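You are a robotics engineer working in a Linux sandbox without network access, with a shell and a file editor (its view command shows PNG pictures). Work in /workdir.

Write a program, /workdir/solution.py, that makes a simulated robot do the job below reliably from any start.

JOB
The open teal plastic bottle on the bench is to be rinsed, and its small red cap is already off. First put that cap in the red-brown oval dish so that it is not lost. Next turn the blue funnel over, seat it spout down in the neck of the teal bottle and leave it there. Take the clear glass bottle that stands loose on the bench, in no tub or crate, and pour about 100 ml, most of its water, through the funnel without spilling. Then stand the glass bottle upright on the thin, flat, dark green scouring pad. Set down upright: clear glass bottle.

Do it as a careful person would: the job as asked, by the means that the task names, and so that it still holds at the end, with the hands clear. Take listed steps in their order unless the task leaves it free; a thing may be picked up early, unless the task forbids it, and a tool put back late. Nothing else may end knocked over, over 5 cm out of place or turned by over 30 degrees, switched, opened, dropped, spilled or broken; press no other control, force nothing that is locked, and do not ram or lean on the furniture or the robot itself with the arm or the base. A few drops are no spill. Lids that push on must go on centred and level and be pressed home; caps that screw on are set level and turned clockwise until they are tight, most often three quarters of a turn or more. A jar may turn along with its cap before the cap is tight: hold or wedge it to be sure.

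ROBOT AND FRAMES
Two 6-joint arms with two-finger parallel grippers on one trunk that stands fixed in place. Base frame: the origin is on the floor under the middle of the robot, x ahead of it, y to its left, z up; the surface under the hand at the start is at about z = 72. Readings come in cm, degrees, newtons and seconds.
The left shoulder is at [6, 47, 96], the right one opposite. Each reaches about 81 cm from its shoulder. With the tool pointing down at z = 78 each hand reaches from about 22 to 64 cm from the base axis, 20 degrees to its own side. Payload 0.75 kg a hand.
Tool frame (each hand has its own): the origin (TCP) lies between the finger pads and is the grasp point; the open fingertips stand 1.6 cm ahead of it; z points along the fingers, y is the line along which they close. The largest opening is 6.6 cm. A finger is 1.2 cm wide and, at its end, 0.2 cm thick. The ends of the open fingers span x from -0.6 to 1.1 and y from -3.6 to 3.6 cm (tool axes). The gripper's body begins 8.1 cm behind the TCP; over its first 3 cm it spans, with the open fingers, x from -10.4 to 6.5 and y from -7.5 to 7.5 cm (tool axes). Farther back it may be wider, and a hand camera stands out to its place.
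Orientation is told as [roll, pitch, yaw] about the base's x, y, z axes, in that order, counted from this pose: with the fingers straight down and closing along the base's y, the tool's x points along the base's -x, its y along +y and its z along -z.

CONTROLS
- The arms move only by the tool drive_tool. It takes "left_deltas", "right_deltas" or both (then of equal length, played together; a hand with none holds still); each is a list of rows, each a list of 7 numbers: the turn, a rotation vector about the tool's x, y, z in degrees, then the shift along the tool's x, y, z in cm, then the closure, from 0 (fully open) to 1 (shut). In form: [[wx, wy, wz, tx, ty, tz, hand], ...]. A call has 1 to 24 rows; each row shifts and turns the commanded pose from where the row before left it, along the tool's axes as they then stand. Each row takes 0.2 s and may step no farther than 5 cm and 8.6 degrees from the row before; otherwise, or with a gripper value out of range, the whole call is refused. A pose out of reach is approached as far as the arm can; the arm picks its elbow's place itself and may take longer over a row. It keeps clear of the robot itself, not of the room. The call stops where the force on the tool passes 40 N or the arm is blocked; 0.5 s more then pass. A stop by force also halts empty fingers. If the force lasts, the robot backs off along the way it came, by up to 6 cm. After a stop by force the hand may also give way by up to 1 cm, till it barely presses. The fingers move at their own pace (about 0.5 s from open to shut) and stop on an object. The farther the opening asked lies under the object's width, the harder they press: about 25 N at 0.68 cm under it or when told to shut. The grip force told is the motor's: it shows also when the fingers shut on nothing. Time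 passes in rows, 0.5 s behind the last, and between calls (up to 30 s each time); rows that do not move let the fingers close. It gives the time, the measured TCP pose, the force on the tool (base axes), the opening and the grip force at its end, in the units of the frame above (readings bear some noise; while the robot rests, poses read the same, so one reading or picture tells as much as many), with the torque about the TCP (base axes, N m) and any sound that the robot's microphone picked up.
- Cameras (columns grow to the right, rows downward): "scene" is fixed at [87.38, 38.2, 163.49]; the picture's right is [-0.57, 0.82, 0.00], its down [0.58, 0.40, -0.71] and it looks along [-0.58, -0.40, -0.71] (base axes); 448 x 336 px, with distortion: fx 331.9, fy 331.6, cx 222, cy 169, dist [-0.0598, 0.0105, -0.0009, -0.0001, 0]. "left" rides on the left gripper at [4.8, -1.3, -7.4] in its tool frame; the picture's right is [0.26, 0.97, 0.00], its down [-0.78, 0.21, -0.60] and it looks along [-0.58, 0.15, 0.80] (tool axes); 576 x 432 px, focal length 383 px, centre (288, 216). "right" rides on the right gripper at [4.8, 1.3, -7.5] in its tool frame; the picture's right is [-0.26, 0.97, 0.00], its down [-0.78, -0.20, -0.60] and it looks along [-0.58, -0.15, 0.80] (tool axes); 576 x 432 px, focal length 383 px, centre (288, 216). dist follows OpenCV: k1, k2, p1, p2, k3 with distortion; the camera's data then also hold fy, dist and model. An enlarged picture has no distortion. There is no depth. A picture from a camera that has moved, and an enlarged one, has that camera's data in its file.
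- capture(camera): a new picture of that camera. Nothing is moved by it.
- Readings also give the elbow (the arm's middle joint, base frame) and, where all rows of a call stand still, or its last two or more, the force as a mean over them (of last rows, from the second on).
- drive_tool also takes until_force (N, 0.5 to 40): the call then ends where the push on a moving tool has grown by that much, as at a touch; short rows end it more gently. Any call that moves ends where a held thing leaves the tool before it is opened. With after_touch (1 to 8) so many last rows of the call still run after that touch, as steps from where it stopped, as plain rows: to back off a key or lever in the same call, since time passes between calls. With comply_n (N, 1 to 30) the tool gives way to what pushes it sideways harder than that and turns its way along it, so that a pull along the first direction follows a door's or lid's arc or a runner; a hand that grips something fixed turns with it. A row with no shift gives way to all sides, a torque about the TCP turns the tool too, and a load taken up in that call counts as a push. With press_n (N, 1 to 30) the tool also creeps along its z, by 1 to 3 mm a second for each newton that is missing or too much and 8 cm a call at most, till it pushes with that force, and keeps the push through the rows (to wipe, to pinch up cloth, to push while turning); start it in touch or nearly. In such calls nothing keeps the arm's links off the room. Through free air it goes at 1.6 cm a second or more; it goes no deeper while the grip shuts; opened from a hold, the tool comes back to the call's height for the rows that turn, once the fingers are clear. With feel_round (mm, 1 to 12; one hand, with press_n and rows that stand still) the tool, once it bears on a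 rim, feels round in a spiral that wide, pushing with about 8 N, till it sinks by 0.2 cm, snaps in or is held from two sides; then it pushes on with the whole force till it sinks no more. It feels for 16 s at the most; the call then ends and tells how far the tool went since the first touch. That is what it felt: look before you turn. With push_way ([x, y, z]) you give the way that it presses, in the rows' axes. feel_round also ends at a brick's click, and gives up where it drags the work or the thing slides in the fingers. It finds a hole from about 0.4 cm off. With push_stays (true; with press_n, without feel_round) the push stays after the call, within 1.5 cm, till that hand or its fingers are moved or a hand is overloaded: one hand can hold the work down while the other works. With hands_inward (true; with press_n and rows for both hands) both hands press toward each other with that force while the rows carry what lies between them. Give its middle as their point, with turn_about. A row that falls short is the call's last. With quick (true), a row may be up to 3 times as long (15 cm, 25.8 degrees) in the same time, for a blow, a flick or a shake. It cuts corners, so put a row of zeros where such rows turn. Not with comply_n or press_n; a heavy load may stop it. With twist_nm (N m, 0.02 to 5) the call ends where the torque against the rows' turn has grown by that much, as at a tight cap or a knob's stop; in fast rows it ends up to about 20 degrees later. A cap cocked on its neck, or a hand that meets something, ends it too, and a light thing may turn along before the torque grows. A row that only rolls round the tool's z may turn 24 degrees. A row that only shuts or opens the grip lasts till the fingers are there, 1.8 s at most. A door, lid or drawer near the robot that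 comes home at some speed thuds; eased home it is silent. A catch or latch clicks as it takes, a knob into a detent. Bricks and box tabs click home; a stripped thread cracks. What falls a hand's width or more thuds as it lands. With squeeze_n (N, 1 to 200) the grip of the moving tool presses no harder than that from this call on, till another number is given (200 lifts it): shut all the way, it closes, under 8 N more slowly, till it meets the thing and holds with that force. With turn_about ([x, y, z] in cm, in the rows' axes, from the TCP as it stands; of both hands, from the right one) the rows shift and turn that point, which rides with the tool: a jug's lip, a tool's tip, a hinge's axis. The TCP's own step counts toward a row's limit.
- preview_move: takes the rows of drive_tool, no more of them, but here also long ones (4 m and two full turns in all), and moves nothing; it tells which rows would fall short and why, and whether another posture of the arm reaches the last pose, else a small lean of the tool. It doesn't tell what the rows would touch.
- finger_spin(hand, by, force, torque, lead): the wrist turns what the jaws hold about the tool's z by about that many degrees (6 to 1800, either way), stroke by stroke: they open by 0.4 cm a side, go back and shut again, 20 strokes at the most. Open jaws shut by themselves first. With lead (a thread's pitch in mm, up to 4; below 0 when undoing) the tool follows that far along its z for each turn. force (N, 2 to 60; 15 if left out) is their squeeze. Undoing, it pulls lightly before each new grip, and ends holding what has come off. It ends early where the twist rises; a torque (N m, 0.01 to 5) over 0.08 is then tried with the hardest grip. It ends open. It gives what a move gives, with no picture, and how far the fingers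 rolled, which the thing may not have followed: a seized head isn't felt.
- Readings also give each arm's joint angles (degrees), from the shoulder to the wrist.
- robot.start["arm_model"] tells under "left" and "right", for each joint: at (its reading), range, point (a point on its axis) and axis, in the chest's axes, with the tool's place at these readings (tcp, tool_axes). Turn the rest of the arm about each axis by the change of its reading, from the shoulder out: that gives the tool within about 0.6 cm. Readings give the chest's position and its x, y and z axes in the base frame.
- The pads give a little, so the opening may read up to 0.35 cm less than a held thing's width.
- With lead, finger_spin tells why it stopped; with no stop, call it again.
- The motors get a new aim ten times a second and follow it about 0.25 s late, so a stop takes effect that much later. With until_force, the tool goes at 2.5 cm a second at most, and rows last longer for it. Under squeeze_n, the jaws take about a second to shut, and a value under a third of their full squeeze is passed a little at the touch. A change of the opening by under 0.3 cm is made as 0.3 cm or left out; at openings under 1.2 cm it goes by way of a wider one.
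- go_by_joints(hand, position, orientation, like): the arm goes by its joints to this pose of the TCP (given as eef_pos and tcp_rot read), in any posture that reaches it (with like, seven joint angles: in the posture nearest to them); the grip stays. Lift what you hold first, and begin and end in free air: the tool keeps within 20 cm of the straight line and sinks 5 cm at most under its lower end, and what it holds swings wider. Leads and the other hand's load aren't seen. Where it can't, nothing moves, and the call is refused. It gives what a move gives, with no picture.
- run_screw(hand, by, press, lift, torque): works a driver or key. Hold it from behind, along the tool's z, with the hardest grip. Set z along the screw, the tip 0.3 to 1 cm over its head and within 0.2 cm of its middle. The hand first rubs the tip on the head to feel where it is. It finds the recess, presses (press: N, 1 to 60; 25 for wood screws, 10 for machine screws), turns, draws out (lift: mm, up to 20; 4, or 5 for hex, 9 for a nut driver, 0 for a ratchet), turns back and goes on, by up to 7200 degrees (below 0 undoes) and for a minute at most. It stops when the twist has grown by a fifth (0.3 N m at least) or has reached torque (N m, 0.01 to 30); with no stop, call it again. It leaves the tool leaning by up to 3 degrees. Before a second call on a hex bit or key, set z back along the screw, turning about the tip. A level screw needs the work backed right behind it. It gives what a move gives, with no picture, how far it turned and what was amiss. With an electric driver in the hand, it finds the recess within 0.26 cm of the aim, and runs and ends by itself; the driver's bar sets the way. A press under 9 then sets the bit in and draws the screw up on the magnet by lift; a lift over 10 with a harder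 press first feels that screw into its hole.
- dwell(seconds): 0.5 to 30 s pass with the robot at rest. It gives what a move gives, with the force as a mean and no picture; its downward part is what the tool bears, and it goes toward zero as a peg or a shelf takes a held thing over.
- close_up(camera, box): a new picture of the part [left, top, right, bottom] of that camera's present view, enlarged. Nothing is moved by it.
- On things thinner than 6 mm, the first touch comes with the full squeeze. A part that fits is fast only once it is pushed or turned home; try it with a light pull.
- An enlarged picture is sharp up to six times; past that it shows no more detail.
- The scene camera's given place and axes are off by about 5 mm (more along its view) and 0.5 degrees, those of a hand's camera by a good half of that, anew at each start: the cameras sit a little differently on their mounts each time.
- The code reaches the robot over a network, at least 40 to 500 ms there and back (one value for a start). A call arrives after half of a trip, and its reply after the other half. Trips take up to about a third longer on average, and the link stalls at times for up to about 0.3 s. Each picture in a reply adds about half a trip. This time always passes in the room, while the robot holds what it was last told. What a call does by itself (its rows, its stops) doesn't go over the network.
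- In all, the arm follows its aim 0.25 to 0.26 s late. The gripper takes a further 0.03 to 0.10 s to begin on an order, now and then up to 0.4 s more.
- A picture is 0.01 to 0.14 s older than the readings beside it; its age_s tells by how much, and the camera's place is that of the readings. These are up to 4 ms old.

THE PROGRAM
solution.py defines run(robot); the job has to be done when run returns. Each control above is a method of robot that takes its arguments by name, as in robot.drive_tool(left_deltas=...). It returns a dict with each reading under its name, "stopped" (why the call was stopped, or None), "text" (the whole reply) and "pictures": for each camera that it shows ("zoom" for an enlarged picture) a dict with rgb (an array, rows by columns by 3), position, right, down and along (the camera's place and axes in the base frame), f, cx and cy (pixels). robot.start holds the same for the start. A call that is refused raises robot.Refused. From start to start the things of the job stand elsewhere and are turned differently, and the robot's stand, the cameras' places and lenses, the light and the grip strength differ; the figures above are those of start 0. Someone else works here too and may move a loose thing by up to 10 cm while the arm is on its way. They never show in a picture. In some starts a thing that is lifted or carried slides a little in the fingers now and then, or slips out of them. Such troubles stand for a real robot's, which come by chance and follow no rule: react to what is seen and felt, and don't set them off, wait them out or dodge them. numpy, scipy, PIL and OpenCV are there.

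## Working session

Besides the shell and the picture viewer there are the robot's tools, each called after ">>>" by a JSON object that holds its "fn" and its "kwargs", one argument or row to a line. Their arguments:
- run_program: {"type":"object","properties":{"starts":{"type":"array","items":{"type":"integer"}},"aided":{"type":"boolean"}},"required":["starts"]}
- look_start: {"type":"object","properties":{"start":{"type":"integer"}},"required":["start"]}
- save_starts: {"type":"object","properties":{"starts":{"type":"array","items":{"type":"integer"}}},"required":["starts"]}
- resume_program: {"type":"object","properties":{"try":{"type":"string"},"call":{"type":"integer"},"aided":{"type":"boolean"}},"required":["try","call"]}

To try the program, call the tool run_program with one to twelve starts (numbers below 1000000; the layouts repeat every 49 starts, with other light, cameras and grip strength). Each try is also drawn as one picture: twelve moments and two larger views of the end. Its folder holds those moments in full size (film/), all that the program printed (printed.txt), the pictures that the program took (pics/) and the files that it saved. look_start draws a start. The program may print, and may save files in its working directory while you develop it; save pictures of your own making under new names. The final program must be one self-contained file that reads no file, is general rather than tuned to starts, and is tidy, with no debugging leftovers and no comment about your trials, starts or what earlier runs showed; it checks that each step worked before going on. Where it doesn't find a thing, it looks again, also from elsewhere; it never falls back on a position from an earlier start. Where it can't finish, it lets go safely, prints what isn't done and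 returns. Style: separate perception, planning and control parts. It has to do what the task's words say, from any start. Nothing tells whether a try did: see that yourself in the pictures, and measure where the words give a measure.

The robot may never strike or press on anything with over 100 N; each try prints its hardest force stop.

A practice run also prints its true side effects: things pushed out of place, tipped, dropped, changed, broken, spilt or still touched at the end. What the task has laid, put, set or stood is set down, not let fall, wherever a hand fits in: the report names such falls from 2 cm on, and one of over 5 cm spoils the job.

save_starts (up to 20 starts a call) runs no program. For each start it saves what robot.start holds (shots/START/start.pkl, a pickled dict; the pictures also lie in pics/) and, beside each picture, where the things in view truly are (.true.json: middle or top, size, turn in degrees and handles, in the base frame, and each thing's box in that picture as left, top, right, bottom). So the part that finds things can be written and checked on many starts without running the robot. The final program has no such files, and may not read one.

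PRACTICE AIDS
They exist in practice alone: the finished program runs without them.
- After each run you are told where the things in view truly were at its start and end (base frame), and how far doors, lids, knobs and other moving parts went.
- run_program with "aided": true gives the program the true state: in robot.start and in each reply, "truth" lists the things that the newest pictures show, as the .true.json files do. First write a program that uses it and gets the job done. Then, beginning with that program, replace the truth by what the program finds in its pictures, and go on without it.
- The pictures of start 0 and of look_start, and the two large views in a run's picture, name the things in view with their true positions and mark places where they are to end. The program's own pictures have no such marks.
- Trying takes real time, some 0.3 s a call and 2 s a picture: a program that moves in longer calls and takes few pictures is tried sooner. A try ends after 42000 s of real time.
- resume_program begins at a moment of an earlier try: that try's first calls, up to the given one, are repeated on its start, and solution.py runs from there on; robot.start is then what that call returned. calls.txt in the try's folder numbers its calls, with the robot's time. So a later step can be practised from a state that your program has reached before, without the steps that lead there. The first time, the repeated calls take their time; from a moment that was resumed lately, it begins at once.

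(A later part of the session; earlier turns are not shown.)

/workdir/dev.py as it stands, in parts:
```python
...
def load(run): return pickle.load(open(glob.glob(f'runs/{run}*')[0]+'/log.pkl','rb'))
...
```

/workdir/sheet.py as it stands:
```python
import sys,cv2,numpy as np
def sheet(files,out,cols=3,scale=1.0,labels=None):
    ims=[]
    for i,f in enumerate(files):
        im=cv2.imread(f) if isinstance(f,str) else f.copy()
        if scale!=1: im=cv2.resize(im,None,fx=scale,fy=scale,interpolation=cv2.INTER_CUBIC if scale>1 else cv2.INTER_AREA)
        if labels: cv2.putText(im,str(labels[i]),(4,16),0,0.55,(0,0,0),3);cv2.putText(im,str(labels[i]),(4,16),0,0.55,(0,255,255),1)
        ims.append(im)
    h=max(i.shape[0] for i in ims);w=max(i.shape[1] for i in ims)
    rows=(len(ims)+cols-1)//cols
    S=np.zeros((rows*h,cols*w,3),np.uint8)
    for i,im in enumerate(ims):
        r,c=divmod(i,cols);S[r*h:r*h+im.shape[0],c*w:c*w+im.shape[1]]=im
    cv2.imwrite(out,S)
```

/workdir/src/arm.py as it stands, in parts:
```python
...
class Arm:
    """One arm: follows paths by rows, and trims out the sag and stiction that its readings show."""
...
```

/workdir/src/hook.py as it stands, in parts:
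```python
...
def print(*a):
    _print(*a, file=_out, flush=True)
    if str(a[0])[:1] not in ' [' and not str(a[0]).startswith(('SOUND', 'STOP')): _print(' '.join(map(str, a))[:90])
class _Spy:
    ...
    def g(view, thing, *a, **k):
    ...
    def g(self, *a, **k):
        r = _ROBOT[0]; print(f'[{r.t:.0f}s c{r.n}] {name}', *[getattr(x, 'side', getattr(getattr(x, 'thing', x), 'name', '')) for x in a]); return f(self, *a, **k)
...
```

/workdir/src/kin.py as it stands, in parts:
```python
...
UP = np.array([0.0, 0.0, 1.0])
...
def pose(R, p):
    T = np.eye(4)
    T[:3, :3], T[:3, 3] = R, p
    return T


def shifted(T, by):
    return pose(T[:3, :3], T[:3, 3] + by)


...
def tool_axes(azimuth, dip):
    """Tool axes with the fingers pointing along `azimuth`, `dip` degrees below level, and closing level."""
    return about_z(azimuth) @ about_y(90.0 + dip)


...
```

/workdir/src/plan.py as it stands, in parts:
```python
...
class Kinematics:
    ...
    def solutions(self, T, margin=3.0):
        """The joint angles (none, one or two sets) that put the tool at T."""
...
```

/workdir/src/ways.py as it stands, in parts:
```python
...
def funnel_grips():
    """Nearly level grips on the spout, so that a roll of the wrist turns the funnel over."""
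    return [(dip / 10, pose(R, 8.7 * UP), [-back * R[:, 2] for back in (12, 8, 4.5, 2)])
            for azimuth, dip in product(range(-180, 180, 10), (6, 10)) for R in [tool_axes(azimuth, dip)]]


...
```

```bash
cd /workdir && cat src/hook.py && cat rehearse.py && cat reh.sh
```

```text
# ---- development hook (not in the final program)
import pickle as _pk, time as _tm
np.set_printoptions(precision=2, suppress=True, linewidth=200)
_LOG = []; _VIEWS = []; _ROBOT = [None]; _NAMES = {CAP: 'lid', DISH: 'soap dish', FUNNEL: 'funnel', BOTTLE: 'thick bleach bottle', GLASS: 'dirty bottle', PAD: 'scouring pad'}
_out = open('trace.txt', 'w')
_print = print
def print(*a):
    _print(*a, file=_out, flush=True)
    if str(a[0])[:1] not in ' [' and not str(a[0]).startswith(('SOUND', 'STOP')): _print(' '.join(map(str, a))[:90])
class _Spy:
    def __init__(s, r): s.r = r; s.start = r.start; s.Refused = r.Refused; s.n = 0; s.t = 0; s.truth = r.start.get('truth')
    def __getattr__(s, name):
        def call(**k):
            rep = getattr(s.r, name)(**k); s.n += 1; s.t = rep.get('time', s.t); s.text = rep.get('text', '')
            if name == 'drive_tool':
                d = 'left' if 'left_deltas' in k else 'right'; _LOG.append((s.n, d, rep[d + '_joint angles'], rep[d + '_ft_force'], rep[d + '_ft_torque'], rep['stopped'], len(k[d + '_deltas']), rep[d + '_finger_gap']))
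            if rep.get('truth'): s.truth = rep['truth']
            if rep.get('stopped'): print('STOP', s.n, rep['stopped'][:75], *[(k, rep[k + '_eef_pos'], rep[k + '_ft_force'], rep[k + '_joint angles']) for k in ('left', 'right') if k + ' hand' in rep['stopped']])
            if 'sound' in rep and rep['sound']: print('SOUND', s.n, rep['sound'])
            return rep
        return call
_vinit = View.__init__
def _init(self, picture, hand=None, screens=()):
    _vinit(self, picture, hand, screens); self.id = len(_VIEWS); r = _ROBOT[0]
    _VIEWS.append(dict(pic={k: (cv2.imencode('.png', np.ascontiguousarray(v, np.uint8))[1] if k == 'rgb' else v) for k, v in picture.items()}, cam=hand.side if hand else 'scene', screens=list(screens), call=r.n, truth=r.truth,
                       T=hand.pose.copy() if hand else None, gap=hand.gap if hand else None, hold=hand.hold if hand else None, seen=[]))
View.__init__ = _init
def _wrap(f):
    def g(view, thing, *a, **k):
        s = f(view, thing, *a, **k); V = _VIEWS[view.id]
        V['seen'].append((f.__name__, thing.name, None if s is None else s.T, None if s is None else s.support, a[0] if f.__name__ == 'track' else None))
        if s is not None:
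            err = ''
            for t in V['truth'] or []:
                if t['name'] == _NAMES.get(thing) and f.__name__ == 'spot': err = f"err {s.T[:2, 3] - np.array(t['centre'][:2]) + (about_z(t['yaw'])[:2, 0] if thing is FUNNEL else 0)}"
            print(f"  v{view.id} c{V['call']} {V['cam']} {f.__name__} {thing.name}: {s.T[:3, 3]} ax {s.T[:3, 2]} sup {s.support:.2f} vis {s.in_view:.2f} {err}")
        elif f.__name__ == 'track': print(f"  v{view.id} c{V['call']} {V['cam']} track {thing.name}: NONE")
        return s
    return g
spot = _wrap(spot); track = _wrap(track)
_tih = slid_glass
def slid_glass(view, T):
    s = _tih(view, T); V = _VIEWS[view.id]; V['seen'].append(('hand', GLASS.name, s, 1, T))
    print(f"  v{view.id} c{V['call']} in hand:", None if s is None else apply(inverse(view.hand.pose) @ s, GLASS_GRIP)); return s
_rw = water_surface
def water_surface(view, T, *a):
    r = _rw(view, T, *a); print(f'  WATER v{view.id} tilt {lean(T):.1f}', r and f'V {water_volume(*r):.1f} misread {np.degrees(np.arccos(r[0][2])) - lean(T):.1f}'); return r
_cid = cap_in_dish
def cap_in_dish(view, dish):
    s = _cid(view, dish); print('  cap in dish', s and (apply(inverse(dish), s.T[:3, 3]), round(s.support, 2))); return s
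_ob = offset_between
def offset_between(views, a, b, spread):
    r = _ob(views, a, b, spread); print('  OFFSET', a[0].name, '->', b[0].name, r and r[0], 'expected', apply(*b[1:]) - apply(*a[1:])); return r
_tip = Job.tip
def _tp(job, yaw, tilt, *a, **k):
    _tip(job, yaw, tilt, *a, **k)
    if tilt > 85 or tilt == 0: print('  PROBE', 'peak' if tilt else 'upright', f'true tilt {lean(job.right.pose @ job.right.hold) + job.gauge.misread:.1f} left {job.water_left or 0:.1f} wanted {job.water_wanted or 0:.1f} misread {job.gauge.misread:.1f} bias {job.gauge.bias:.2f}')
Job.tip = _tp
_sink = Arm.sink
def _sk(self, T):
    r = _sink(self, T); print(f'  SINK left {r:.2f}'); return r
Arm.sink = _sk
def _trace(cls, name):
    f = getattr(cls, name)
    def g(self, *a, **k):
        r = _ROBOT[0]; print(f'[{r.t:.0f}s c{r.n}] {name}', *[getattr(x, 'side', getattr(getattr(x, 'thing', x), 'name', '')) for x in a]); return f(self, *a, **k)
    setattr(cls, name, g)
for _n in ('survey', 'hunt', 'inspect', 'pick', 'close_in', 'let_go', 'cap_into_dish', 'seat_funnel', 'pour', 'stand_glass', 'line_up', 'recover', 'set_down','hand_over'):
    if hasattr(Job, _n): _trace(Job, _n)
_choose = Planner.choose; _DEPTH = [0]
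def _ch(self, options, skip=(), *a, **k):
    t = _tm.process_time(); _DEPTH[0] += 1; p = _choose(self, options, skip, *a, **k); _DEPTH[0] -= 1
    if not _DEPTH[0]: print('  plan', self.arm.side, *(p and (f'{p.cost:.1f}', np.round(p.path[-1]), np.round(self.gaps(p.path[-1], skip), 1)) or [None]), f'{_tm.process_time() - t:.1f}s')
    return p
Planner.choose = _ch
_st = Station.seen_again
def _still(self, thing, *a):
    r = _st(self, thing, *a); print('  still there', r, a[1:]); return r
Station.seen_again = _still
_fol = Arm.follow
def _follow(self, path, speed=3.0, **k):
    q0 = self.q.copy()
    try: _fol(self, path, speed, **k)
    finally:
        if np.abs(self.q - path[-1]).max() > 12: print('  OFFPATH', self.side, np.round(q0), '->', np.round(path).tolist(), 'got', np.round(self.q), 'off', np.round(distance(self.pose, self.command), 1), _ROBOT[0].text[:300].replace('\n', ' | '))
Arm.follow = _follow
_run = run; _JOB = []
_jinit = Job.__init__
def _ji(self, robot): _JOB.append(self); _jinit(self, robot)
Job.__init__ = _ji
def run(robot):
    _ROBOT[0] = _Spy(robot)
    try:
        _run(_ROBOT[0]); job = _JOB[0]
        if job.water_left is not None and job.right.load is None and job.left.load is None:
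            T = job.room.poses[GLASS]
            for a in (job.right, job.left):
                if job.aim(a, [apply(T, 2 * UP)], 18, 60, [], []):
                    v = job.hand_view(a); _VIEWS[v.id].update(tag='end', glass=T); job.rest(a); break
    finally:
        _pk.dump(dict(views=_VIEWS, free=_JOB[0].room.free, extra=_LOG), open('views.pkl', 'wb')); _out.close()
# offline kinematic rehearsal: rehearse.py LAYOUTS|all [v] [seed=N] [move] [err]
import pickle,sys,time,builtins
for _f in ('kin','cam','see','water','plan','ways','arm','look','job'): exec(compile(open(f'/workdir/src/{_f}.py').read(),_f,'exec'))
np.set_printoptions(precision=1,suppress=True,linewidth=170)
def PROBE(*a): pass
LAY=pickle.load(open('tmp/lay2.pkl','rb'))
for s,n,p in ((21,'oval dish',(33,20)),(22,'scouring pad',(66,-13.6)),(27,'glass bottle',(30,-35)),(30,'glass bottle',(33,-30)),(41,'scouring pad',(56,-8.6)),(44,'funnel',(55,12)),(44,'glass bottle',(35,-35))): LAY[s].setdefault(n,pose(about_z(90.),[*p,72]))
START=pickle.load(open('shots/0/start.pkl','rb'))
BLACK=np.zeros((432,576,3),np.uint8)
class Refused(Exception): pass
GRIPS={CAP:(2.55,3.5),FUNNEL:(8.7,1.5),GLASS:(7.8,5.3)}
class Fake:
    Refused=Refused
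    def __init__(s,lay,rng,move):
        s.start=START; s.rng=rng; s.t=0; s.n=0
        s.world={t:lay[t.name].copy() for t in THINGS}
        class D: start=START
        s.arms={k:Arm(D,k) for k in ('left','right')}
        for a in s.arms.values(): a.command=a.pose.copy()
        pad=s.world[PAD][:2,3]
        taken=np.zeros(Room.CELLS.shape[:2],np.uint8); s.low=taken.copy()
        for poly,m in (([(6.5,91.9),(-17.2,100),(-27.4,66.6),(-3.7,58.5)],taken),([(-5,-35.5),(-14,-75),(20,-80),(25,-41)],taken),([(12,-26),(12,28),(50,28),(50,-26)],s.low)):
            P=(np.array(poly)+pad-Room.CELLS[0,0,:2])/2; cv2.fillPoly(m,[np.round(P[:,::-1]).astype(np.int32)],1)
        s.taken=taken|s.low; s.room=Room(); s.room.set_clutter(taken); s.room.poses=s.world
        s.worst=np.full(5,99.); s.where=['']*5; s.short=0; s.lift=(0,''); s.seated=False; s.water=132.; s.skip=(); s.move=move; s.log=[]
    def reply(s):
        r={'time':s.t,'stopped':None,'text':''}
        for k,a in s.arms.items():
            r[k+'_eef_pos']=a.pose[:3,3]; r[k+'_tcp_rot']=Rotation.from_matrix(a.pose[:3,:3]@TOOL_DOWN).as_euler('xyz',degrees=True)
            q=np.zeros(7); q[Kinematics.JOINTS]=a.q; r[k+'_joint angles']=q; r[k+'_finger_gap']=a.gap
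        return r
    def drive_tool(s,left_deltas=None,right_deltas=None,**o):
        k='left' if left_deltas else 'right'; a=s.arms[k]; b=s.arms['right' if left_deltas else 'left']; s.n+=1; qs=[]; stop=None; short=False
        for row in left_deltas or right_deltas:
            if np.linalg.norm(row[:3])>8.6 or np.linalg.norm(row[3:6])>5: raise Refused('row too long')
            a.command=a.command@pose(from_rotvec(row[:3]),row[3:6]); s.t+=0.2
            q=a.kin.nearest(a.command,a.q,margin=-1.0)
            if q is None: s.short+=1; a.command=a.pose.copy(); short=True; qs.append(a.q); break
            if a.load and q[1]+Arm.PLAY[1]<a.q[1]-0.3:
                M=a.kin.burden(a.q,a.load.mass-(132-s.water)/1000*(a.load is GLASS))
                if M>s.lift[0]: s.lift=(M,k[0]+':'+STEP[0])
            if 1: a.q=np.clip(a.q,q-Arm.PLAY,q+Arm.PLAY); a.pose=a.kin.forward(a.q)
            want=6.6*(1-row[6])
            if a.load is None and row[6]==1.0:
                for t,(h,w) in GRIPS.items():
                    if np.linalg.norm(apply(s.world[t],h*UP)-a.pose[:3,3])<1.6: a.load,a.hold,a.width=t,inverse(a.pose)@s.world[t],w
            if a.load:
                s.world[a.load]=a.pose@a.hold
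                if a.load is GLASS and lean(s.world[GLASS])>85:
                    up=s.world[GLASS][2,:3]; s.water=min(s.water,max(water_volume(up,up@OUTFLOW)+5,s.water-4))
                if want>a.width+0.2:
                    T=s.world[a.load]
                    if a.load is FUNNEL and T[2,2]<0: s.seated=True; s.world[FUNNEL]=s.world[BOTTLE]@SEAT
                    else: s.world[a.load]=pose(np.eye(3),[*T[:2,3],72.4])
                    s.log.append((k,a.load.name)); a.load=None
            a.gap=a.width if a.load else want; qs.append(a.q)
            if o.get('until_force') and a.load and s.world[a.load][2,3]<72.2: stop='force'; a.command=a.pose.copy(); break
        tcp=a.pose[:3,3]
        skip=[t for t,(h,w) in GRIPS.items() if min(np.linalg.norm(apply(s.world[t],h*UP)-a.kin.forward(q)[:3,3]) for q in qs)<8]
        if a.load is CAP or CAP in skip and distance(s.world[CAP],s.world[DISH])[0]<4: skip.append(DISH)
        if (a.load is FUNNEL or FUNNEL in skip) and s.world[FUNNEL][2,2]<-0.9: skip.append(BOTTLE)
        g=Planner(a,b,s.room).gaps(np.array(qs),skip+[PAD])
        for i in range(5):
            if g[i]<s.worst[i]: s.worst[i]=g[i]; s.where[i]=f'{k[0]}:{STEP[0]}'
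        s.t+=0.5
        if s.move and s.n>=s.move[1] and all(x.load is not s.move[0] for x in s.arms.values()) and not (s.seated and s.move[0] is FUNNEL):
            t=s.move[0]; s.move=None
            for _ in range(200):
                d=about_z(s.rng.uniform(0,360))[:,0]*s.rng.uniform(4,10); T=shifted(s.world[t],d); B=moved_balls(T,t.balls); O=s.room.balls([t]+([FUNNEL] if t is BOTTLE and s.seated else []))
                A=[arm_balls(x,x.q[None]) for x in s.arms.values()]; O=np.vstack([O]+[np.c_[c[0],r] for c,r in A])
                if (cdist(B[:,:3],O[:,:3])-O[:,3]-B[:,3:]).min()>2 and T[0,3]>23 and T[0,3]<s.world[PAD][0,3]+2 and s.room.clutter_gap(T[None,:3,3]).min()>12:
                    s.world[t]=T
                    if t is BOTTLE and s.seated: s.world[FUNNEL]=T@SEAT
                    if t is DISH and distance(s.world[CAP],shifted(T,-d))[0]<4: s.world[CAP]=shifted(s.world[CAP],d)
                    s.log.append(('moved',t.name,s.n,d[:2].round(1).tolist())); break
        r=s.reply(); r['stopped']=stop; r['text']='out of reach'*short; return r
    def capture(s,camera):
        if camera=='scene': return {'pictures':{'scene':START['pictures']['scene']}}
        a=s.arms[camera]; F=a.pose@a.mount
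        return {'pictures':{camera:dict(rgb=BLACK,position=F[:3,3],right=F[:3,0],down=F[:3,1],along=F[:3,2],f=383,cx=288,cy=216)}}
    def close_up(s,camera,box): return {'pictures':{'zoom':START['pictures']['scene']}}
    def sight(s,view,thing):
        T=s.world[thing]; P=thing.patch.outline(T,view.eye,40)[0]
        balls=s.room.balls([thing,PAD]+([DISH] if thing is CAP else []))
        for a in s.arms.values():
            if view.hand is None or a.side!=view.hand.side: c,r=arm_balls(a,a.q[None],False); balls=np.vstack([balls,np.c_[c[0],r*0.8]])
        ways=P-view.eye; al=np.clip((balls[:,:3]-view.eye)@ways.T/np.sum(ways**2,1),0,0.97)
        hid=np.any(np.linalg.norm(view.eye+al[...,None]*ways-balls[:,None,:3],axis=-1)<balls[:,3:]*0.9,0); sh=view.shows(P)
        return Sighting(shifted(T,s.rng.normal(0,0.05,3)),view,0.95*np.sum(sh&~hid)/max(sh.sum(),1),sh.mean())
R=[None]; STEP=['']
def spot(view,thing,places):
    a=R[0].sight(view,thing)
    return a if a.support>0.65 and a.in_view>0.55 and a.T[2,3]<74 and np.linalg.norm(places-a.T[:3,3],axis=1).min()<2 and (view.hand or R[0].rng.random()<0.7) else None
def track(view,thing,T,spread,turns=None,tilt=4.0):
    a=R[0].sight(view,thing)
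    return a if a.support>0.5 and a.in_view>0.12 and distance(a.T,T)[0]<1.5*spread and (view.hand or R[0].rng.random()<0.5) else None
def slid_glass(view,T): return T
def cap_in_dish(view,dish):
    a=R[0].sight(view,CAP); return a if a.in_view>0.8 and distance(a.T,dish)[0]<4 else None
def find_clutter(*a): return R[0].taken
Gauge.calibrate=lambda s,*a: 132.
Gauge.read=lambda s,*a: R[0].water
VERB='v' in sys.argv
def _trace(cls,name):
    f=getattr(cls,name)
    def g(self,*a,**k):
        old=STEP[0]; STEP[0]=name+''.join('/'+getattr(x,'thing',x).name.split()[0] for x in a if isinstance(x,(Thing,Errand)))
        if VERB: builtins.print(f'[{R[0].t:.0f}s c{R[0].n}]',name,*[getattr(x,'side',getattr(x,'name','')) for x in a])
        try: return f(self,*a,**k)
        finally: STEP[0]=old
    setattr(cls,name,g)
for _n in ('survey','hunt','inspect','pick','close_in','cap_into_dish','seat_funnel','pour','stand_glass','line_up','recover','set_down','hand_over','rest','back_away','tip'):
    if _n!='tip' or not VERB: _trace(Job,_n)
_choose=Planner.choose; DEPTH=[0]
def _ch(self,options,skip=(),*a,**k):
    DEPTH[0]+=1; p=_choose(self,options,skip,*a,**k); DEPTH[0]-=1
    if VERB and (not DEPTH[0] or 'vv' in sys.argv): builtins.print('  '*DEPTH[0],' plan',self.arm.side,*(p and (round(float(p.cost),1),np.round(p.path[-1]),np.round(self.gaps(p.path[-1],skip),1)) or [None]))
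    return p
Planner.choose=_ch
COSTS=[]
def _log(name):
    f=getattr(Planner,name)
    def g(self,e):
        p=f(self,e)
        if not DEPTH[0]: COSTS.append((name[5]+self.arm.side[0]+e.target.name[:2],p.cost if p else 99))
        return p
    setattr(Planner,name,g)
_log('plan_pick'); _log('plan_carry')
MSG=[]
def print(*a):
    MSG.append(' '.join(map(str,a)))
    if VERB: builtins.print(*a)
if __name__=='__main__':
  seed=next((int(a[5:]) for a in sys.argv if a.startswith('seed=')),0); bad=0
  for s in (range(49) if sys.argv[1]=='all' else range(*map(int,sys.argv[1].split(':'))) if ':' in sys.argv[1] else map(int,sys.argv[1].split(','))):
    rng=np.random.default_rng(s+1000*seed); MSG.clear(); COSTS.clear(); t0=time.time()
    mv=None
    if 'move' in sys.argv:
        th=[CAP,DISH,FUNNEL,BOTTLE,GLASS,PAD][rng.integers(6)]; mv=(th,int(rng.uniform(*{CAP:(3,12),DISH:(3,25),FUNNEL:(3,45),BOTTLE:(3,62),GLASS:(3,100),PAD:(3,170)}[th])))
    r=R[0]=Fake(LAY[s],rng,mv); run(r)
    ok=MSG[-1]=='The job is done.'; bad+=not ok
    notes=[m for m in MSG[:-1] if not m.startswith('About')]
    tight=[f'{n} {g:.1f} {w}' for n,g,w,lim in zip(('things','arm','bench','stand','clutter'),r.worst,r.where,(1.0,2,-1,0.5,2)) if g<lim and (w!='r:tip' or g<0)]
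    if r.lift[0]>11.2: tight.append('LIFT %.1f %s'%r.lift)
    if 'costs' in sys.argv: builtins.print(s,*[f'{k} {v:.0f}' for k,v in dict(COSTS).items()])
    if not ok or notes or tight or r.short or 'q' not in sys.argv:
        builtins.print(f"{s:2d} {'ok ' if ok else 'BAD'} {r.t:.0f}s {''.join(l[0][0] for l in r.log)} {'short %d'%r.short if r.short else ''}",'; '.join(tight),*notes[:3],*[l for l in r.log if l[0]=='moved'],f'({time.time()-t0:.0f})',flush=True)
  builtins.print('bad',bad)
#!/bin/sh
cd /workdir; export OMP_NUM_THREADS=1
python rehearse.py 0:25 $* > tmp/r0.txt 2>&1 & python rehearse.py 25:49 $* > tmp/r1.txt 2>&1; wait; cat tmp/r0.txt tmp/r1.txt | cut -c1-260
```

```bash
cd /workdir && for f in g_new.py t_gdata.py t_g3.py t_g4.py t_v0.py t_truth.py; do echo "=== $f"; cat $f; done; ls tmp/g_*.pkl | wc -l; ls runs | tail -30
```

```text
=== g_new.py
PALE_YELLOW_GREEN = Colour((29, 36, 125, 140), (35, 65), (25, 40))
class Hem(Band):
    def outline(self, T, eye, count):
        points, normals = super().outline(T, eye, count)
        return points[count // 4:], normals[count // 4:]
class Band2(Band):
    def outline(self, T, eye, count):
        points, normals = super().outline(T, eye, count)
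        k = np.r_[0:count // 4, count // 2:count]
        return points[k], normals[k]
HEM = Thing("hem", Band2(PALE_YELLOW_GREEN, 2.95, 5.2, 6.66), GLASS.balls, 15.6)
def held_glass(view, T):
    T = slid_glass(view, T)
    if T is None: return None
    return max((fit(view, HEM, T, (0.5, 0.5, 8.0), reach) for reach in (0.15, 0.3, 0.6)), key=lambda s: s.support)
=== t_gdata.py
# cache the in-hand views of the pours: tmp/g_RUN.pkl
from dev import *
import re
for run in sorted(sum([glob.glob(f'runs/{a}*') for a in sys.argv[1:]],[])):
    txt=open(run+'/trace.txt').read() if os.path.exists(run+'/trace.txt') else ''
    ids=[int(a) for a in re.findall(r'WATER v(\d+)',txt)]
    if len(ids)<8: continue
    D=pickle.load(open(run+'/views.pkl','rb'))['views']
    H=[dict(V,id=i) for i,V in enumerate(D) if V['seen'] and V['seen'][0][0]=='hand' and i<=ids[-1]]
    S=[dict(V,id=i) for i,V in enumerate(D) if V['cam']=='right' and V['gap']>6.3 and V['seen'] and V['seen'][0][:2]==('track','glass bottle')][:3]
    pickle.dump(dict(hand=H,ids=ids,stand=S),open(f'tmp/g_{run[5:]}.pkl','wb'))
=== t_g3.py
from dev import *
exec(open('g_new.py').read())
for f in sorted(glob.glob('tmp/g_0*.pkl')):
    D=pickle.load(open(f,'rb')); out=[]
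    for V in D['hand'][1::3]+D['hand'][-1:]:
        V['pic']['rgb']=cv2.imdecode(V['pic']['rgb'],1) if V['pic']['rgb'].ndim<3 else V['pic']['rgb']; v=mkview(V); T=V['seen'][0][2]
        if T is None: out.append('x'); continue
        S=held_glass(v,T); E=inverse(T)@S.T
        out.append('[%.2f %.2f %.2f r%.0f p%.0f s%.2f]'%(*(apply(E,6.66*UP)-6.66*UP),*rotvec(E[:3,:3])[:2],S.support))
    print(f[6:-4].replace('start',''),*out)
=== t_g4.py
from dev import *
exec(open('g_new.py').read())
ims=[];labs=[]
for a in sys.argv[1:]:
    run,ids=a.split(':'); D=pickle.load(open(f'tmp/g_{run[:4]}start{run[4:]}.pkl','rb'))
    for i in map(int,ids.split(',')):
        V=D['hand'][i]; V['pic']['rgb']=cv2.imdecode(V['pic']['rgb'],1); v=mkview(V); T=V['seen'][0][2]
        label, eye = GLASS.patch, apply(inverse(T), v.eye); far=np.hypot(*eye[:2])
        bearings = np.degrees(np.arctan2(-eye[1], -eye[0])) + np.arange(-36, 36, 0.16)
        fan = eye * [1, 1, 0] + np.sqrt(far ** 2 - label.radius ** 2) * about_z(bearings)[:, :, 0] + np.arange(7.2,3,-0.04)[:, None, None] * UP
        P=apply(T,fan); rgb=v.sample(v.smooth,P)[...,::-1]; L=v.sample(v.likeness(label.colour),P)
        im=np.vstack([rgb,np.repeat(255*L[...,None],3,-1)]).astype(np.uint8).copy()
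        h=np.degrees(np.arcsin(2.95/far))/0.16
        for x in (225-h,225+h): cv2.line(im,(int(x),0),(int(x),10),(0,0,255))
        ims.append(im); labs.append(f'{run} {i}')
sheet(ims,'tmp/a.png',3,1.0,labs)
=== t_v0.py
from dev import *
ims=[];labs=[]
for run in sorted(sum([glob.glob(f'runs/{a}*') for a in sys.argv[1:]],[])):
    try: VV=views(run[5:])
    except Exception: continue
    E=[(V,T) for V in VV for k,n,T,*_ in V['seen'] if k=='track' and n=='glass bottle' and V['cam']=='right' and V['gap']>6.3 and T is not None][:3]
    if len(E)<3: continue
    row=[]
    for V,T in (E[0],E[2]):
        v=mkview(V)
        wall=near_wall(v,T,2.5,np.arange(9.0,5.8,-0.02),np.arange(-0.9,0.9,0.01))
        rgb=v.sample(v.smooth,apply(T,wall)); im=np.clip(rgb*150/rgb[:100].mean(),0,255).astype(np.uint8)[...,::-1].copy()
        for ml in (110,120,130,140,150): y=int((9.0-0.7-ml/19.6)*50); cv2.putText(im,f'{ml}',(8,y+4),0,.3,(255,255,0),1); cv2.line(im,(0,y),(7,y),(255,255,0))
        row.append(im)
    ims.append(np.hstack(row)); labs.append(run[14:])
sheet(ims,'tmp/a.png',4,1.1,labs)
=== t_truth.py
# measured end level (ml) from the dev end pictures -> tmp/end.pkl
from dev import *
import re
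out={}; ims=[];labs=[]
for run in sorted(sum([glob.glob(f'runs/{a}*') for a in sys.argv[1:]],[])):
    try: VV=views(run[5:])
    except Exception: continue
    E=[v for v in VV if v.get('tag')=='end']
    if not E: continue
    V=E[0]; v=mkview(V); s=track(v,GLASS,V['glass'],3.0)
    if s is None: continue
    T=s.T; zs=np.arange(3.6,-0.2,-0.02)
    wall=near_wall(v,T,2.5,zs,np.arange(-0.9,0.9,0.01)); rgb=v.sample(v.smooth,apply(T,wall))
    lab=v.sample(v.likeness(YELLOW_GREEN),apply(T,wall)).mean(1); top=np.where(lab>0.3)[0]; top=top.max() if len(top) else 0
    p=np.log(np.median(rgb[...,2],1)+4); d=np.array([p[i+1:i+6].mean()-p[i-5:i].mean() if top+8<i<125 else 0 for i in range(len(p))]); i=d.argmax()
    ml=(zs[i]-0.7)*19.6; lim=(zs[top+8]-0.7)*19.6; ok=d[i]>0.16 and i>top+9
    out[run[5:]]=(ml,True) if ok else (lim,False)
    im=np.clip(rgb*150/rgb[40:].mean(),0,255).astype(np.uint8)[...,::-1].copy()
    if ok: cv2.line(im,(160,i),(180,i),(0,0,255),1)
    ims.append(im); labs.append(f"{run[5:8]} {run[14:]} {'' if ok else '>'}{out[run[5:]][0]:.0f}")
pickle.dump(out,open('tmp/end.pkl','wb')); sheet(ims,'tmp/a.png',8,1.0,labs)
35
038_start105
038_start127
039_start101
039_start102
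039_start105
039_start116
039_start127
039_start138
040_start101
040_start127
041_start101
041_start102
041_start109
041_start127
041_start138
041_start59
041_start60
041_start94
042_start215
042_start216
042_start217
042_start218
042_start220
042_start221
042_start222
042_start223
042_start224
042_start225
042_start226
042_start230
```

```bash
cd /workdir && cut -c1-190 runs/042_start230/trace.txt | tail -70; cat dev.py
```

```text
  plan right None 0.0s
  plan left None 0.0s
  plan right None 0.0s
  plan left None 0.0s
  plan right None 0.0s
  plan left None 0.0s
  plan right None 0.0s
  plan left None 0.0s
  plan right None 0.0s
  plan left None 0.0s
  plan right None 0.0s
  plan left None 0.0s
  plan right None 0.0s
  plan left None 0.0s
  plan right None 0.0s
  plan left None 0.0s
  plan right None 0.0s
  plan left None 0.0s
  plan right None 0.0s
  plan left None 0.0s
  plan right None 0.0s
  plan left None 0.0s
  plan right None 0.0s
  plan left None 0.0s
  plan right None 0.0s
  plan left None 0.0s
  plan right None 0.0s
  plan left None 0.0s
  plan right None 0.0s
  plan left None 0.0s
  plan right None 0.0s
  plan left None 0.0s
  plan right None 0.0s
  plan left None 0.0s
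  plan right None 0.0s
  plan left None 0.0s
  plan right None 0.0s
  plan left None 0.0s
  plan right None 0.0s
  plan left None 0.0s
  plan right None 0.0s
  plan left None 0.0s
  plan right None 0.0s
  plan left None 0.0s
  plan right None 0.0s
  plan left None 0.0s
  plan right None 0.0s
  plan left None 0.0s
  plan right None 0.0s
  plan left None 0.0s
  plan right None 0.0s
  plan left None 0.0s
  plan right None 0.0s
  plan left None 0.0s
  plan right None 0.0s
  plan left None 0.0s
  plan right None 0.0s
  plan left None 0.0s
  plan right None 0.0s
  plan left None 0.0s
  plan right None 0.0s
  plan left None 0.0s
  plan right None 0.0s
[154s c70] hunt funnel
  plan left 2.6 [ 39. -10.  87.   4.  94. -20.] [36.2 46.  40.1 31.  21.1] 0.0s
  v22 c72 left spot teal bottle: [ 49.95 -14.33  71.66] ax [-0.04 -0.01  1.  ] sup 0.85 vis 1.00 err [ 0.75 -0.43]
  v22 c72 left spot funnel: [67.1   2.87 71.82] ax [-0.04 -0.01  1.  ] sup 0.89 vis 1.00 err [ 2.04 -1.23]
  v22 c72 left spot scouring pad: [ 67.49 -15.05  71.59] ax [-0.07  0.04  1.  ] sup 1.00 vis 1.00 err [ 1.39 -1.45]
Trying again: there is no way to bring the funnel to the teal bottle.
Not done: seat the funnel in the teal bottle; pour 100 ml through the funnel; stand the glass bottle on the pad.
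import pickle,json,sys,glob,os
for _f in ('kin','cam','see','water','plan','ways','arm'): exec(open(f'/workdir/src/{_f}.py').read())
from sheet import sheet
np.set_printoptions(precision=2,suppress=True,linewidth=170)
def rectify(v,base,z0,z1,half,ppc=40,axis=UP,grid=True):
    base=np.array(base,float); side=unit(np.cross(base-v.eye,axis))
    zs=np.arange(z1,z0,-1/ppc); ys=np.arange(-half,half,1/ppc)
    G=base+zs[:,None,None]*axis+ys[None,:,None]*side
    uv=v.project(G).astype(np.float32)
    im=cv2.remap(np.ascontiguousarray(v.rgb[...,::-1]),uv[...,0],uv[...,1],cv2.INTER_CUBIC)
    if grid:
        for z in range(int(np.ceil(z0)),int(z1)+1):
            r=int(round((z1-z)*ppc)); cv2.putText(im,str(z),(0,r+4),0,.4,(255,255,0),1)
            for y in range(-int(half),int(half)+1): cv2.circle(im,(int(round((y+half)*ppc)),r),1,(0,0,255) if y==0 else (255,255,0),-1)
    return im
def logview(l):
    return View(l['pic'],screens=[apply(l['T'],b) for b in finger_bodies(l['gap'])] if l['cam']!='scene' else ())
def overlay(v,items,scale=1,shade=True):
    im=np.ascontiguousarray(v.rgb[...,::-1]).copy()
    if shade:
        e=cv2.morphologyEx(v.open,cv2.MORPH_GRADIENT,np.ones((2,2),np.uint8))>0; im[e]=(255,0,255)
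    im=cv2.resize(im,None,fx=scale,fy=scale,interpolation=cv2.INTER_CUBIC)
    for thing,T in items:
        for p in [thing.patch]:
            for u in v.project(p.outline(T,v.eye,120)[0]):
                u=(u+0.5)*scale-0.5
                if abs(u).max()<5000: cv2.circle(im,(int(round(u[0]*16)),int(round(u[1]*16))),12,(0,255,255),-1,cv2.LINE_AA,4)
    return im
def load(run): return pickle.load(open(glob.glob(f'runs/{run}*')[0]+'/log.pkl','rb'))
def runpic(run,name):
    d=glob.glob(f'runs/{run}*')[0]; p=json.load(open(f'{d}/pics/{name}.json')); p['rgb']=cv2.imread(f'{d}/pics/{name}.png')[...,::-1]; return p
BYNAME={t.name:t for t in list(globals().values()) if isinstance(t,Thing)}
def views(run):
    D=pickle.load(open(glob.glob(f'runs/{run}*')[0]+'/views.pkl','rb'))
    for V in D['views']: V['pic']['rgb']=cv2.imdecode(V['pic']['rgb'],1)
    return D['views']
def mkview(V): return View(V['pic'],None if V['cam']=='scene' else V['cam'],V['screens'])
```

```bash
cd /workdir && cut -c1-190 runs/042_start230/trace.txt | grep -v "None 0.0s" | head -90; cat > t_reach.py <<'E'
from dev import *
START=pickle.load(open('shots/0/start.pkl','rb'))
class D: start=START
arms={k:Arm(D,k) for k in ('left','right')}
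for k,a in arms.items():
    print(k,a.kin.shoulder,np.linalg.norm(a.kin.upper),a.kin.fore,a.kin.hand,a.kin.limits.tolist())
for P in [(65.1,4.1),(66.9,3.0)]:
  for k,a in arms.items():
    T=pose(np.eye(3),[*P,72]); n=0
    for cost,grip,st in funnel_grips():
        keys=[T@shifted(grip,st[0]),T@grip,shifted(T@grip,7*UP)]
        if all(a.kin.solutions(x) for x in keys): n+=1
    sp=min(np.linalg.norm((T@g)[:3,3]-a.kin.hand*g[:3,2]-a.kin.shoulder) for c,g,s in funnel_grips())
    print(P,k,n,sp)
E
python t_reach.py
```

```text
[0s c0] survey
  plan left 2.0 [ 43.  -5.  82.  -0. 108.  -2.] [46.  29.5 39.8 30.   3.8] 0.0s
  plan right 1.9 [ 47.   8.  66.   3. 110.  33.] [46.  28.8 39.7 31.3  3.7] 0.0s
  plan left 1.9 [ 12. -11.  88.  -0. 108.  -3.] [46.  45.7 39.8 32.3  3.8] 0.0s
  plan right 2.0 [ 21.  -4.  81.   3. 107.  37.] [46.  46.  39.7 33.2  3.7] 0.0s
  v3 c2 left spot funnel: [63.63  9.41 71.94] ax [-0.02 -0.    1.  ] sup 0.92 vis 1.00 err [ 1.95 -1.3 ]
  v3 c2 left spot oval dish: [33.46 21.09 72.09] ax [-0.03 -0.01  1.  ] sup 0.96 vis 1.00 err [ 1.16 -0.01]
  v3 c2 left spot red cap: [37.82  4.87 72.22] ax [-0.04 -0.04  1.  ] sup 0.91 vis 1.00 err [ 0.82 -0.13]
  v3 c2 left spot scouring pad: [ 67.28 -15.3   71.94] ax [-0.07  0.05  1.  ] sup 0.99 vis 1.00 err [ 1.18 -1.7 ]
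  v4 c4 right spot teal bottle: [ 52.07 -15.31  73.01] ax [-0.07  0.04  1.  ] sup 0.76 vis 1.00 err [ 2.87 -1.41]
  v4 c4 right spot glass bottle: [ 46.48 -43.63  71.29] ax [-0.06  0.03  1.  ] sup 0.60 vis 0.64 err [ 3.08 -2.23]
  v6 c8 right spot glass bottle: [ 45.73 -43.83  71.66] ax [-0.06  0.02  1.  ] sup 0.47 vis 1.00 err [ 2.33 -2.43]
  v7 c9 scene spot teal bottle: [ 49.95 -12.81  71.91] ax [0. 0. 1.] sup 0.78 vis 1.00 err [0.75 1.09]
  v7 c9 scene spot glass bottle: [ 44.16 -39.81  71.95] ax [ 0. -0.  1.] sup 0.74 vis 1.00 err [0.76 1.59]
  v7 c9 scene spot funnel: [62.14 11.62 71.97] ax [-0. -0.  1.] sup 0.95 vis 1.00 err [0.47 0.91]
  v7 c9 scene spot oval dish: [32.86 21.93 71.84] ax [-0.  0.  1.] sup 0.68 vis 1.00 err [0.56 0.83]
  v7 c9 scene spot scouring pad: [ 66.58 -12.51  72.11] ax [-0. -0.  1.] sup 0.99 vis 1.00 err [0.48 1.09]
[15s c9] cap_into_dish
[15s c9] inspect left oval dish
  plan right 0.4 [  0. -11.  78.   0. 112.   0.] [23.6 46.  44.5 37.3 28.6] 0.0s
  plan left 0.8 [ 47. -26. 142.  -1.  48.   2.] [18.  46.  19.2  8.8 15. ] 0.2s
  v8 c12 left spot funnel: [62.68  7.78 72.89] ax [-0.02 -0.02  1.  ] sup 0.86 vis 1.00 err [ 1.01 -2.93]
  v8 c12 left spot oval dish: [33.69 20.17 71.14] ax [-0.03  0.02  1.  ] sup 0.66 vis 0.91 err [ 1.39 -0.93]
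  v8 c12 left spot red cap: [36.21  4.38 72.55] ax [-0.03 -0.01  1.  ] sup 0.95 vis 0.62 err [-0.79 -0.62]
  v8 c12 left spot scouring pad: [ 66.44 -17.87  72.25] ax [-0.05  0.03  1.  ] sup 0.97 vis 1.00 err [ 0.34 -4.27]
  plan left 1.0 [  0. -22.  88.   0. 113.   0.] [45.9 46.  44.5 35.1  9.2] 0.0s
  plan left 5.6 [55. 41. 69.  0. 70. -5.] [ 8.8 43.2 11.  14.4 23.9] 1.2s
  plan right None 0.1s
[29s c13] pick left red cap
[29s c13] inspect left red cap
  plan left 0.9 [ 55.   2. 116.   2.  47.  -6.] [15.9 46.  18.8 10.8 20.3] 0.2s
  v9 c15 left spot teal bottle: [ 48.29 -15.44  72.61] ax [-0.04 -0.01  1.  ] sup 0.76 vis 0.79 err [-0.91 -1.54]
  v9 c15 left spot red cap: [37.04  4.06 72.13] ax [-0.03 -0.02  1.  ] sup 0.94 vis 1.00 err [ 0.04 -0.94]
  v9 c15 left spot scouring pad: [ 66.38 -16.95  72.56] ax [-0.05  0.04  1.  ] sup 0.98 vis 1.00 err [ 0.28 -3.35]
  plan left 5.3 [54. 42. 67.  0. 71. -6.] [ 8.  43.  11.  15.2 23.9] 1.3s
[39s c16] close_in left red cap   
  v10 c18 left track red cap: [37.34  4.29 71.47] ax [-0.11  0.09  0.99] sup 0.93 vis 1.00 
  v11 c22 left track red cap: [36.68  4.5  72.09] ax [-0.08  0.07  0.99] sup 0.93 vis 1.00 
  plan left 3.6 [ 44.  18. 110.   0.  52.  -4.] [22.1 46.   9.3 13.6 19.6] 0.1s
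  plan left 3.6 [ 44.  18. 110.   0.  52.  -4.] [22.1 46.   9.3 13.6 19.6] 0.1s
  v12 c34 left track oval dish: [32.52 20.92 71.89] ax [ 0.02 -0.02  1.  ] sup 0.98 vis 0.29 
[75s c38] let_go left  
  v13 c45 left track oval dish: [32.35 20.89 72.22] ax [-0.    0.02  1.  ] sup 0.90 vis 0.57 
  cap in dish (array([ 0.38, -0.15,  0.27]), np.float64(0.99))
[83s c45] seat_funnel
  plan left 0.9 [  0. -11.  78.   0. 112.   0.] [45.4 46.  44.5 37.3  9.8] 0.0s
  plan left 4.9 [ 25.  46. 116. -16. -66.   5.] [ 4.1 46.   4.3 16.2 12.1] 1.1s
[89s c46] pick left funnel
[89s c46] inspect left funnel
  plan left 0.6 [36. 25. 76. -2. 65.  7.] [16.7 46.  22.4 30.8 18. ] 0.1s
  v14 c48 left spot funnel: [62.53  9.98 71.92] ax [-0.03 -0.02  1.  ] sup 0.90 vis 1.00 err [ 0.85 -0.73]
  plan left 4.6 [ 27.  47. 113. -14. -65.   5.] [ 4.2 46.   4.3 16.5 13.2] 1.1s
[101s c49] close_in left funnel   
  v15 c51 left track funnel: [61.27  4.41 71.43] ax [-0.01 -0.01  1.  ] sup 1.00 vis 0.25 
[104s c52] inspect left funnel
  plan left 1.6 [37. 28. 71. -2. 66.  8.] [16.6 46.  22.3 31.2 18.2] 0.1s
  v16 c54 left spot funnel: [65.77  2.93 71.78] ax [-0.04 -0.02  1.  ] sup 0.86 vis 0.90 err [ 0.7  -1.17]
Trying again: there is no way to take the funnel to the teal bottle.
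[109s c54] seat_funnel
  plan left 0.7 [  0. -11.  78.   0. 112.   0.] [45.4 46.  44.5 37.3  9.8] 0.0s
[114s c55] hand_over funnel  
[114s c55] hunt funnel
  plan left 2.6 [ 39. -10.  87.   4.  94. -20.] [36.2 46.  40.1 31.  21.1] 0.0s
  v17 c57 left spot teal bottle: [ 49.92 -14.29  71.69] ax [-0.04 -0.02  1.  ] sup 0.84 vis 1.00 err [ 0.72 -0.39]
  v17 c57 left spot funnel: [66.88  2.97 72.03] ax [-0.03 -0.01  1.  ] sup 0.89 vis 1.00 err [ 1.81 -1.13]
  v17 c57 left spot scouring pad: [ 67.3  -14.89  71.79] ax [-0.07  0.03  1.  ] sup 1.00 vis 1.00 err [ 1.2  -1.29]
Trying again: there is no way to bring the funnel to the teal bottle.
[118s c57] seat_funnel
  plan left 0.5 [  0. -11.  78.   0. 112.   0.] [45.4 46.  44.5 37.3  9.8] 0.0s
[122s c58] hand_over funnel  
[122s c58] hunt funnel
  plan left 2.6 [ 39. -10.  87.   4.  94. -20.] [36.2 46.  40.1 31.  21.1] 0.0s
  v18 c60 left spot teal bottle: [ 49.9  -14.3   71.73] ax [-0.04 -0.01  1.  ] sup 0.84 vis 1.00 err [ 0.7 -0.4]
  v18 c60 left spot funnel: [66.88  3.01 72.05] ax [-0.04 -0.01  1.  ] sup 0.90 vis 1.00 err [ 1.82 -1.09]
  v18 c60 left spot scouring pad: [ 67.42 -14.96  71.69] ax [-0.07  0.04  1.  ] sup 1.00 vis 1.00 err [ 1.32 -1.36]
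Trying again: there is no way to bring the funnel to the teal bottle.
[126s c60] seat_funnel
  plan left 0.5 [  0. -11.  78.   0. 112.   0.] [45.4 46.  44.5 37.3  9.8] 0.0s
[130s c61] hand_over funnel  
[130s c61] hunt funnel
  plan left 2.6 [ 39. -10.  87.   4.  94. -20.] [36.2 46.  40.1 31.  21.1] 0.0s
  v19 c63 left spot teal bottle: [ 49.98 -14.34  71.69] ax [-0.04 -0.02  1.  ] sup 0.83 vis 1.00 err [ 0.78 -0.44]
  v19 c63 left spot funnel: [66.91  2.89 72.05] ax [-0.03 -0.01  1.  ] sup 0.89 vis 1.00 err [ 1.84 -1.21]
  v19 c63 left spot scouring pad: [ 67.4  -14.97  71.74] ax [-0.07  0.04  1.  ] sup 1.00 vis 1.00 err [ 1.3  -1.37]
Trying again: there is no way to bring the funnel to the teal bottle.
[134s c63] seat_funnel
  plan left 0.5 [  0. -11.  78.   0. 112.   0.] [45.4 46.  44.5 37.3  9.8] 0.0s
[138s c64] hand_over funnel  
[138s c64] hunt funnel
  plan left 2.6 [ 39. -10.  87.   4.  94. -20.] [36.2 46.  40.1 31.  21.1] 0.0s
left [ 5.99 47.01 95.99] 30.584115158035882 30.002953187944257 19.971406632935448 [[-175.0, 175.0], [-104.0, 70.0], [2.0, 178.0], [-175.0, 175.0], [-105.0, 126.0], [-175.0, 175.0]]
right [  5.99 -46.99  95.99] 30.580987557631293 29.994314460809367 19.970212818086353 [[-175.0, 175.0], [-104.0, 70.0], [2.0, 178.0], [-175.0, 175.0], [-105.0, 126.0], [-175.0, 175.0]]
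(65.1, 4.1) left 2 54.73312886885367
(65.1, 4.1) right 0 59.64854559236144
(66.9, 3.0) left 0 56.791818299307764
(66.9, 3.0) right 0 60.302339219799784
```

```bash
cd /workdir && ls runs/042_start230 runs/042_start230/film | head -40; python - <<'E'
import pickle,numpy as np
L=pickle.load(open('/workdir/tmp/lay2.pkl','rb'))
for s in range(49):
    print(s,*[f"{n.split()[0]} {np.round(T[:2,3]).astype(int).tolist()}" for n,T in L[s].items()])
E
```

```text
runs/042_start230:
calls.txt
film
film.png
pics
printed.txt
solution.py
trace.txt
views.pkl

runs/042_start230/film:
00_0s.png
01_15s.png
02_24s.png
03_46s.png
04_57s.png
05_70s.png
06_81s.png
07_95s.png
08_109s.png
09_134s.png
10_150s.png
11_158s.png
0 teal [40, 0] glass [31, -30] funnel [52, 21] oval [27, 26] red [32, 5] scouring [61, -14]
1 teal [42, -16] glass [30, -28] funnel [56, 8] oval [34, 19] red [37, 0] scouring [66, -19]
2 teal [33, -14] funnel [49, 8] oval [29, 28] red [32, 5] scouring [61, -14] glass [27, -26]
3 teal [41, -9] glass [45, -25] funnel [56, 5] oval [29, 18] red [32, 5] scouring [61, -14]
4 teal [40, -11] glass [32, -40] funnel [56, 11] red [32, 0] scouring [61, -19] oval [29, 23]
5 teal [39, -2] glass [42, -21] funnel [46, 36] oval [26, 30] red [32, 15] scouring [61, -4]
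6 teal [44, -13] glass [28, -30] funnel [55, 13] oval [25, 12] red [32, 0] scouring [61, -19]
7 teal [29, -11] glass [44, -33] funnel [50, 17] oval [27, 29] red [32, 5] scouring [61, -14]
8 teal [40, -10] glass [22, -28] funnel [49, 13] oval [26, 30] red [27, 10] scouring [56, -9]
9 teal [32, -11] glass [32, -21] funnel [47, 2] oval [26, 12] red [32, 0] scouring [61, -19]
10 teal [50, -25] glass [39, -46] funnel [57, 3] oval [32, 14] red [37, 0] scouring [66, -19]
11 teal [53, 6] glass [31, -30] funnel [46, 27] oval [27, 30] red [32, 10] scouring [61, -9]
12 teal [43, -22] glass [29, -25] funnel [56, 10] oval [35, 15] red [32, 0] scouring [61, -19]
13 teal [35, -10] funnel [55, 15] oval [36, 12] red [37, 0] glass [56, -28] scouring [66, -19]
14 teal [36, -17] funnel [55, 12] oval [28, 23] red [32, 0] scouring [61, -19] glass [24, -31]
15 teal [42, -16] glass [35, -44] funnel [53, 17] oval [39, 12] red [37, 0] scouring [66, -19]
16 teal [52, 3] glass [50, -32] funnel [55, 24] oval [32, 20] red [37, 5] scouring [66, -14]
17 teal [33, -12] funnel [47, 8] scouring [56, -19] red [27, 0] oval [25, 10] glass [41, -23]
18 teal [41, -10] glass [34, -32] funnel [47, 20] oval [27, 23] red [26, 9] scouring [55, -9]
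19 teal [31, -12] glass [42, -15] funnel [50, 10] oval [29, 19] red [30, 5] scouring [59, -13]
20 teal [40, -13] glass [34, -40] funnel [45, 14] oval [25, 18] red [32, 4] scouring [61, -14]
21 teal [40, -16] glass [40, -30] funnel [52, 3] red [38, 0] scouring [67, -18]
22 teal [40, -9] glass [43, -28] funnel [55, 9] oval [39, 26] red [34, 6]
23 teal [29, -8] glass [36, -25] funnel [55, 11] oval [41, 27] red [32, 5] scouring [61, -14]
24 teal [34, -12] glass [29, -39] funnel [48, 19] oval [27, 13] red [27, 0] scouring [56, -18]
25 teal [42, -2] glass [36, -22] funnel [54, 15] oval [24, 19] red [31, 6] scouring [60, -12]
26 teal [55, -5] glass [32, -20] funnel [55, 12] oval [30, 20] red [32, 0] scouring [61, -19]
27 teal [39, -16] funnel [57, 13] oval [24, 30] red [33, 6] scouring [62, -12]
28 teal [56, -4] glass [35, -39] funnel [56, 12] oval [38, 21] red [38, -1] scouring [67, -19]
29 teal [50, -6] glass [44, -26] funnel [57, 22] oval [24, 39] red [32, 15] scouring [61, -4]
30 teal [46, -11] funnel [54, 3] oval [25, 20] red [32, 5] scouring [61, -14]
31 teal [54, -6] glass [30, -31] funnel [52, 26] oval [32, 28] red [37, 5] scouring [66, -14]
32 teal [42, -11] glass [31, -13] funnel [48, 20] oval [23, 23] red [27, 10] scouring [56, -9]
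33 teal [38, -9] glass [42, -32] funnel [51, 21] oval [25, 28] red [30, 11] scouring [59, -8]
34 teal [48, -14] glass [42, -42] funnel [61, 10] oval [31, 21] red [36, 4] scouring [65, -14]
35 teal [40, -14] glass [31, -35] funnel [63, 15] oval [43, 24] red [36, 5] scouring [62, -13]
36 teal [48, -11] glass [51, -35] funnel [56, 19] oval [33, 28] red [37, 4] scouring [65, -14]
37 teal [55, -7] glass [42, -20] funnel [51, 20] oval [31, 11] red [34, -2] scouring [63, -20]
38 teal [40, -16] glass [30, -21] funnel [50, 11] oval [30, 18] red [36, 5] scouring [65, -14]
39 teal [31, -10] glass [27, -47] funnel [47, 6] oval [22, 21] red [26, 0] scouring [56, -19]
40 teal [53, -18] glass [37, -24] funnel [60, 6] oval [37, 28] red [37, 1] scouring [66, -18]
41 teal [36, -14] glass [40, -34] funnel [42, 23] oval [22, 33] red [26, 10]
42 teal [47, -4] glass [43, -41] funnel [52, 24] oval [32, 17] red [31, 5] scouring [60, -13]
43 teal [43, -14] glass [40, -27] funnel [46, 12] oval [25, 23] red [31, 6] scouring [59, -13]
44 teal [54, -3] oval [38, 19] red [38, -1] scouring [67, -19]
45 teal [53, 3] glass [51, -37] funnel [55, 18] oval [30, 24] scouring [66, -19] red [37, 0]
46 teal [36, -11] glass [41, -40] funnel [56, 6] oval [39, 19] red [32, 0] scouring [59, -18]
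47 teal [46, -7] glass [42, -31] funnel [49, 16] oval [28, 24] red [36, 0] scouring [65, -18]
48 teal [45, -9] glass [51, -26] funnel [55, 11] oval [37, 20] red [37, 5] scouring [66, -14]
```

```bash
cd /workdir && cat > t_reach.py <<'E'
from dev import *
START=pickle.load(open('shots/0/start.pkl','rb'))
class D: start=START
a=Arm(D,'left')
for h in (2.55,7.8,8.7,10,11):
  out=[]
  for dip in (0,6,10,15,20,25,30,40,50,60):
    best=0
    for r in np.arange(55,85,0.25):
        T=pose(tool_axes(0,dip),[6+r,47,72+h])
        q=a.kin.solutions(T)
        if q: best=r; qq=q[0]
    out.append(f'{dip}:{best:.1f}({qq[1]:.0f},{qq[2]:.0f})')
  print(h,*out)
print(np.hypot(65.1-6,47-4.1),np.hypot(66.9-6,47-3))
E
python t_reach.py
```

```text
2.55 0:61.2(67,91) 6:65.2(67,82) 10:67.2(67,77) 15:69.0(67,72) 20:70.2(67,67) 25:71.0(67,63) 30:71.2(67,60) 40:71.2(67,53) 50:70.0(67,48) 60:68.0(67,44)
7.8 0:69.8(67,72) 6:71.8(67,66) 10:72.8(67,63) 15:73.8(67,58) 20:74.2(67,55) 25:74.5(67,51) 30:74.5(67,48) 40:73.5(66,43) 50:71.8(66,38) 60:69.2(66,35)
8.7 0:70.8(67,69) 6:72.5(67,64) 10:73.5(67,60) 15:74.2(67,57) 20:74.8(67,53) 25:75.0(67,49) 30:74.8(66,47) 40:73.8(66,41) 50:72.0(66,36) 60:69.5(66,32)
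10 0:72.0(67,66) 6:73.5(67,61) 10:74.2(67,58) 15:75.0(67,54) 20:75.5(67,50) 25:75.5(67,47) 30:75.2(66,44) 40:74.2(67,38) 50:72.2(66,34) 60:69.5(65,32)
11 0:72.8(67,64) 6:74.2(67,59) 10:75.0(67,55) 15:75.5(66,52) 20:76.0(67,48) 25:76.0(67,44) 30:75.8(67,41) 40:74.5(67,36) 50:72.5(67,31) 60:69.5(65,31)
73.02889838961012 75.13195059360565
```

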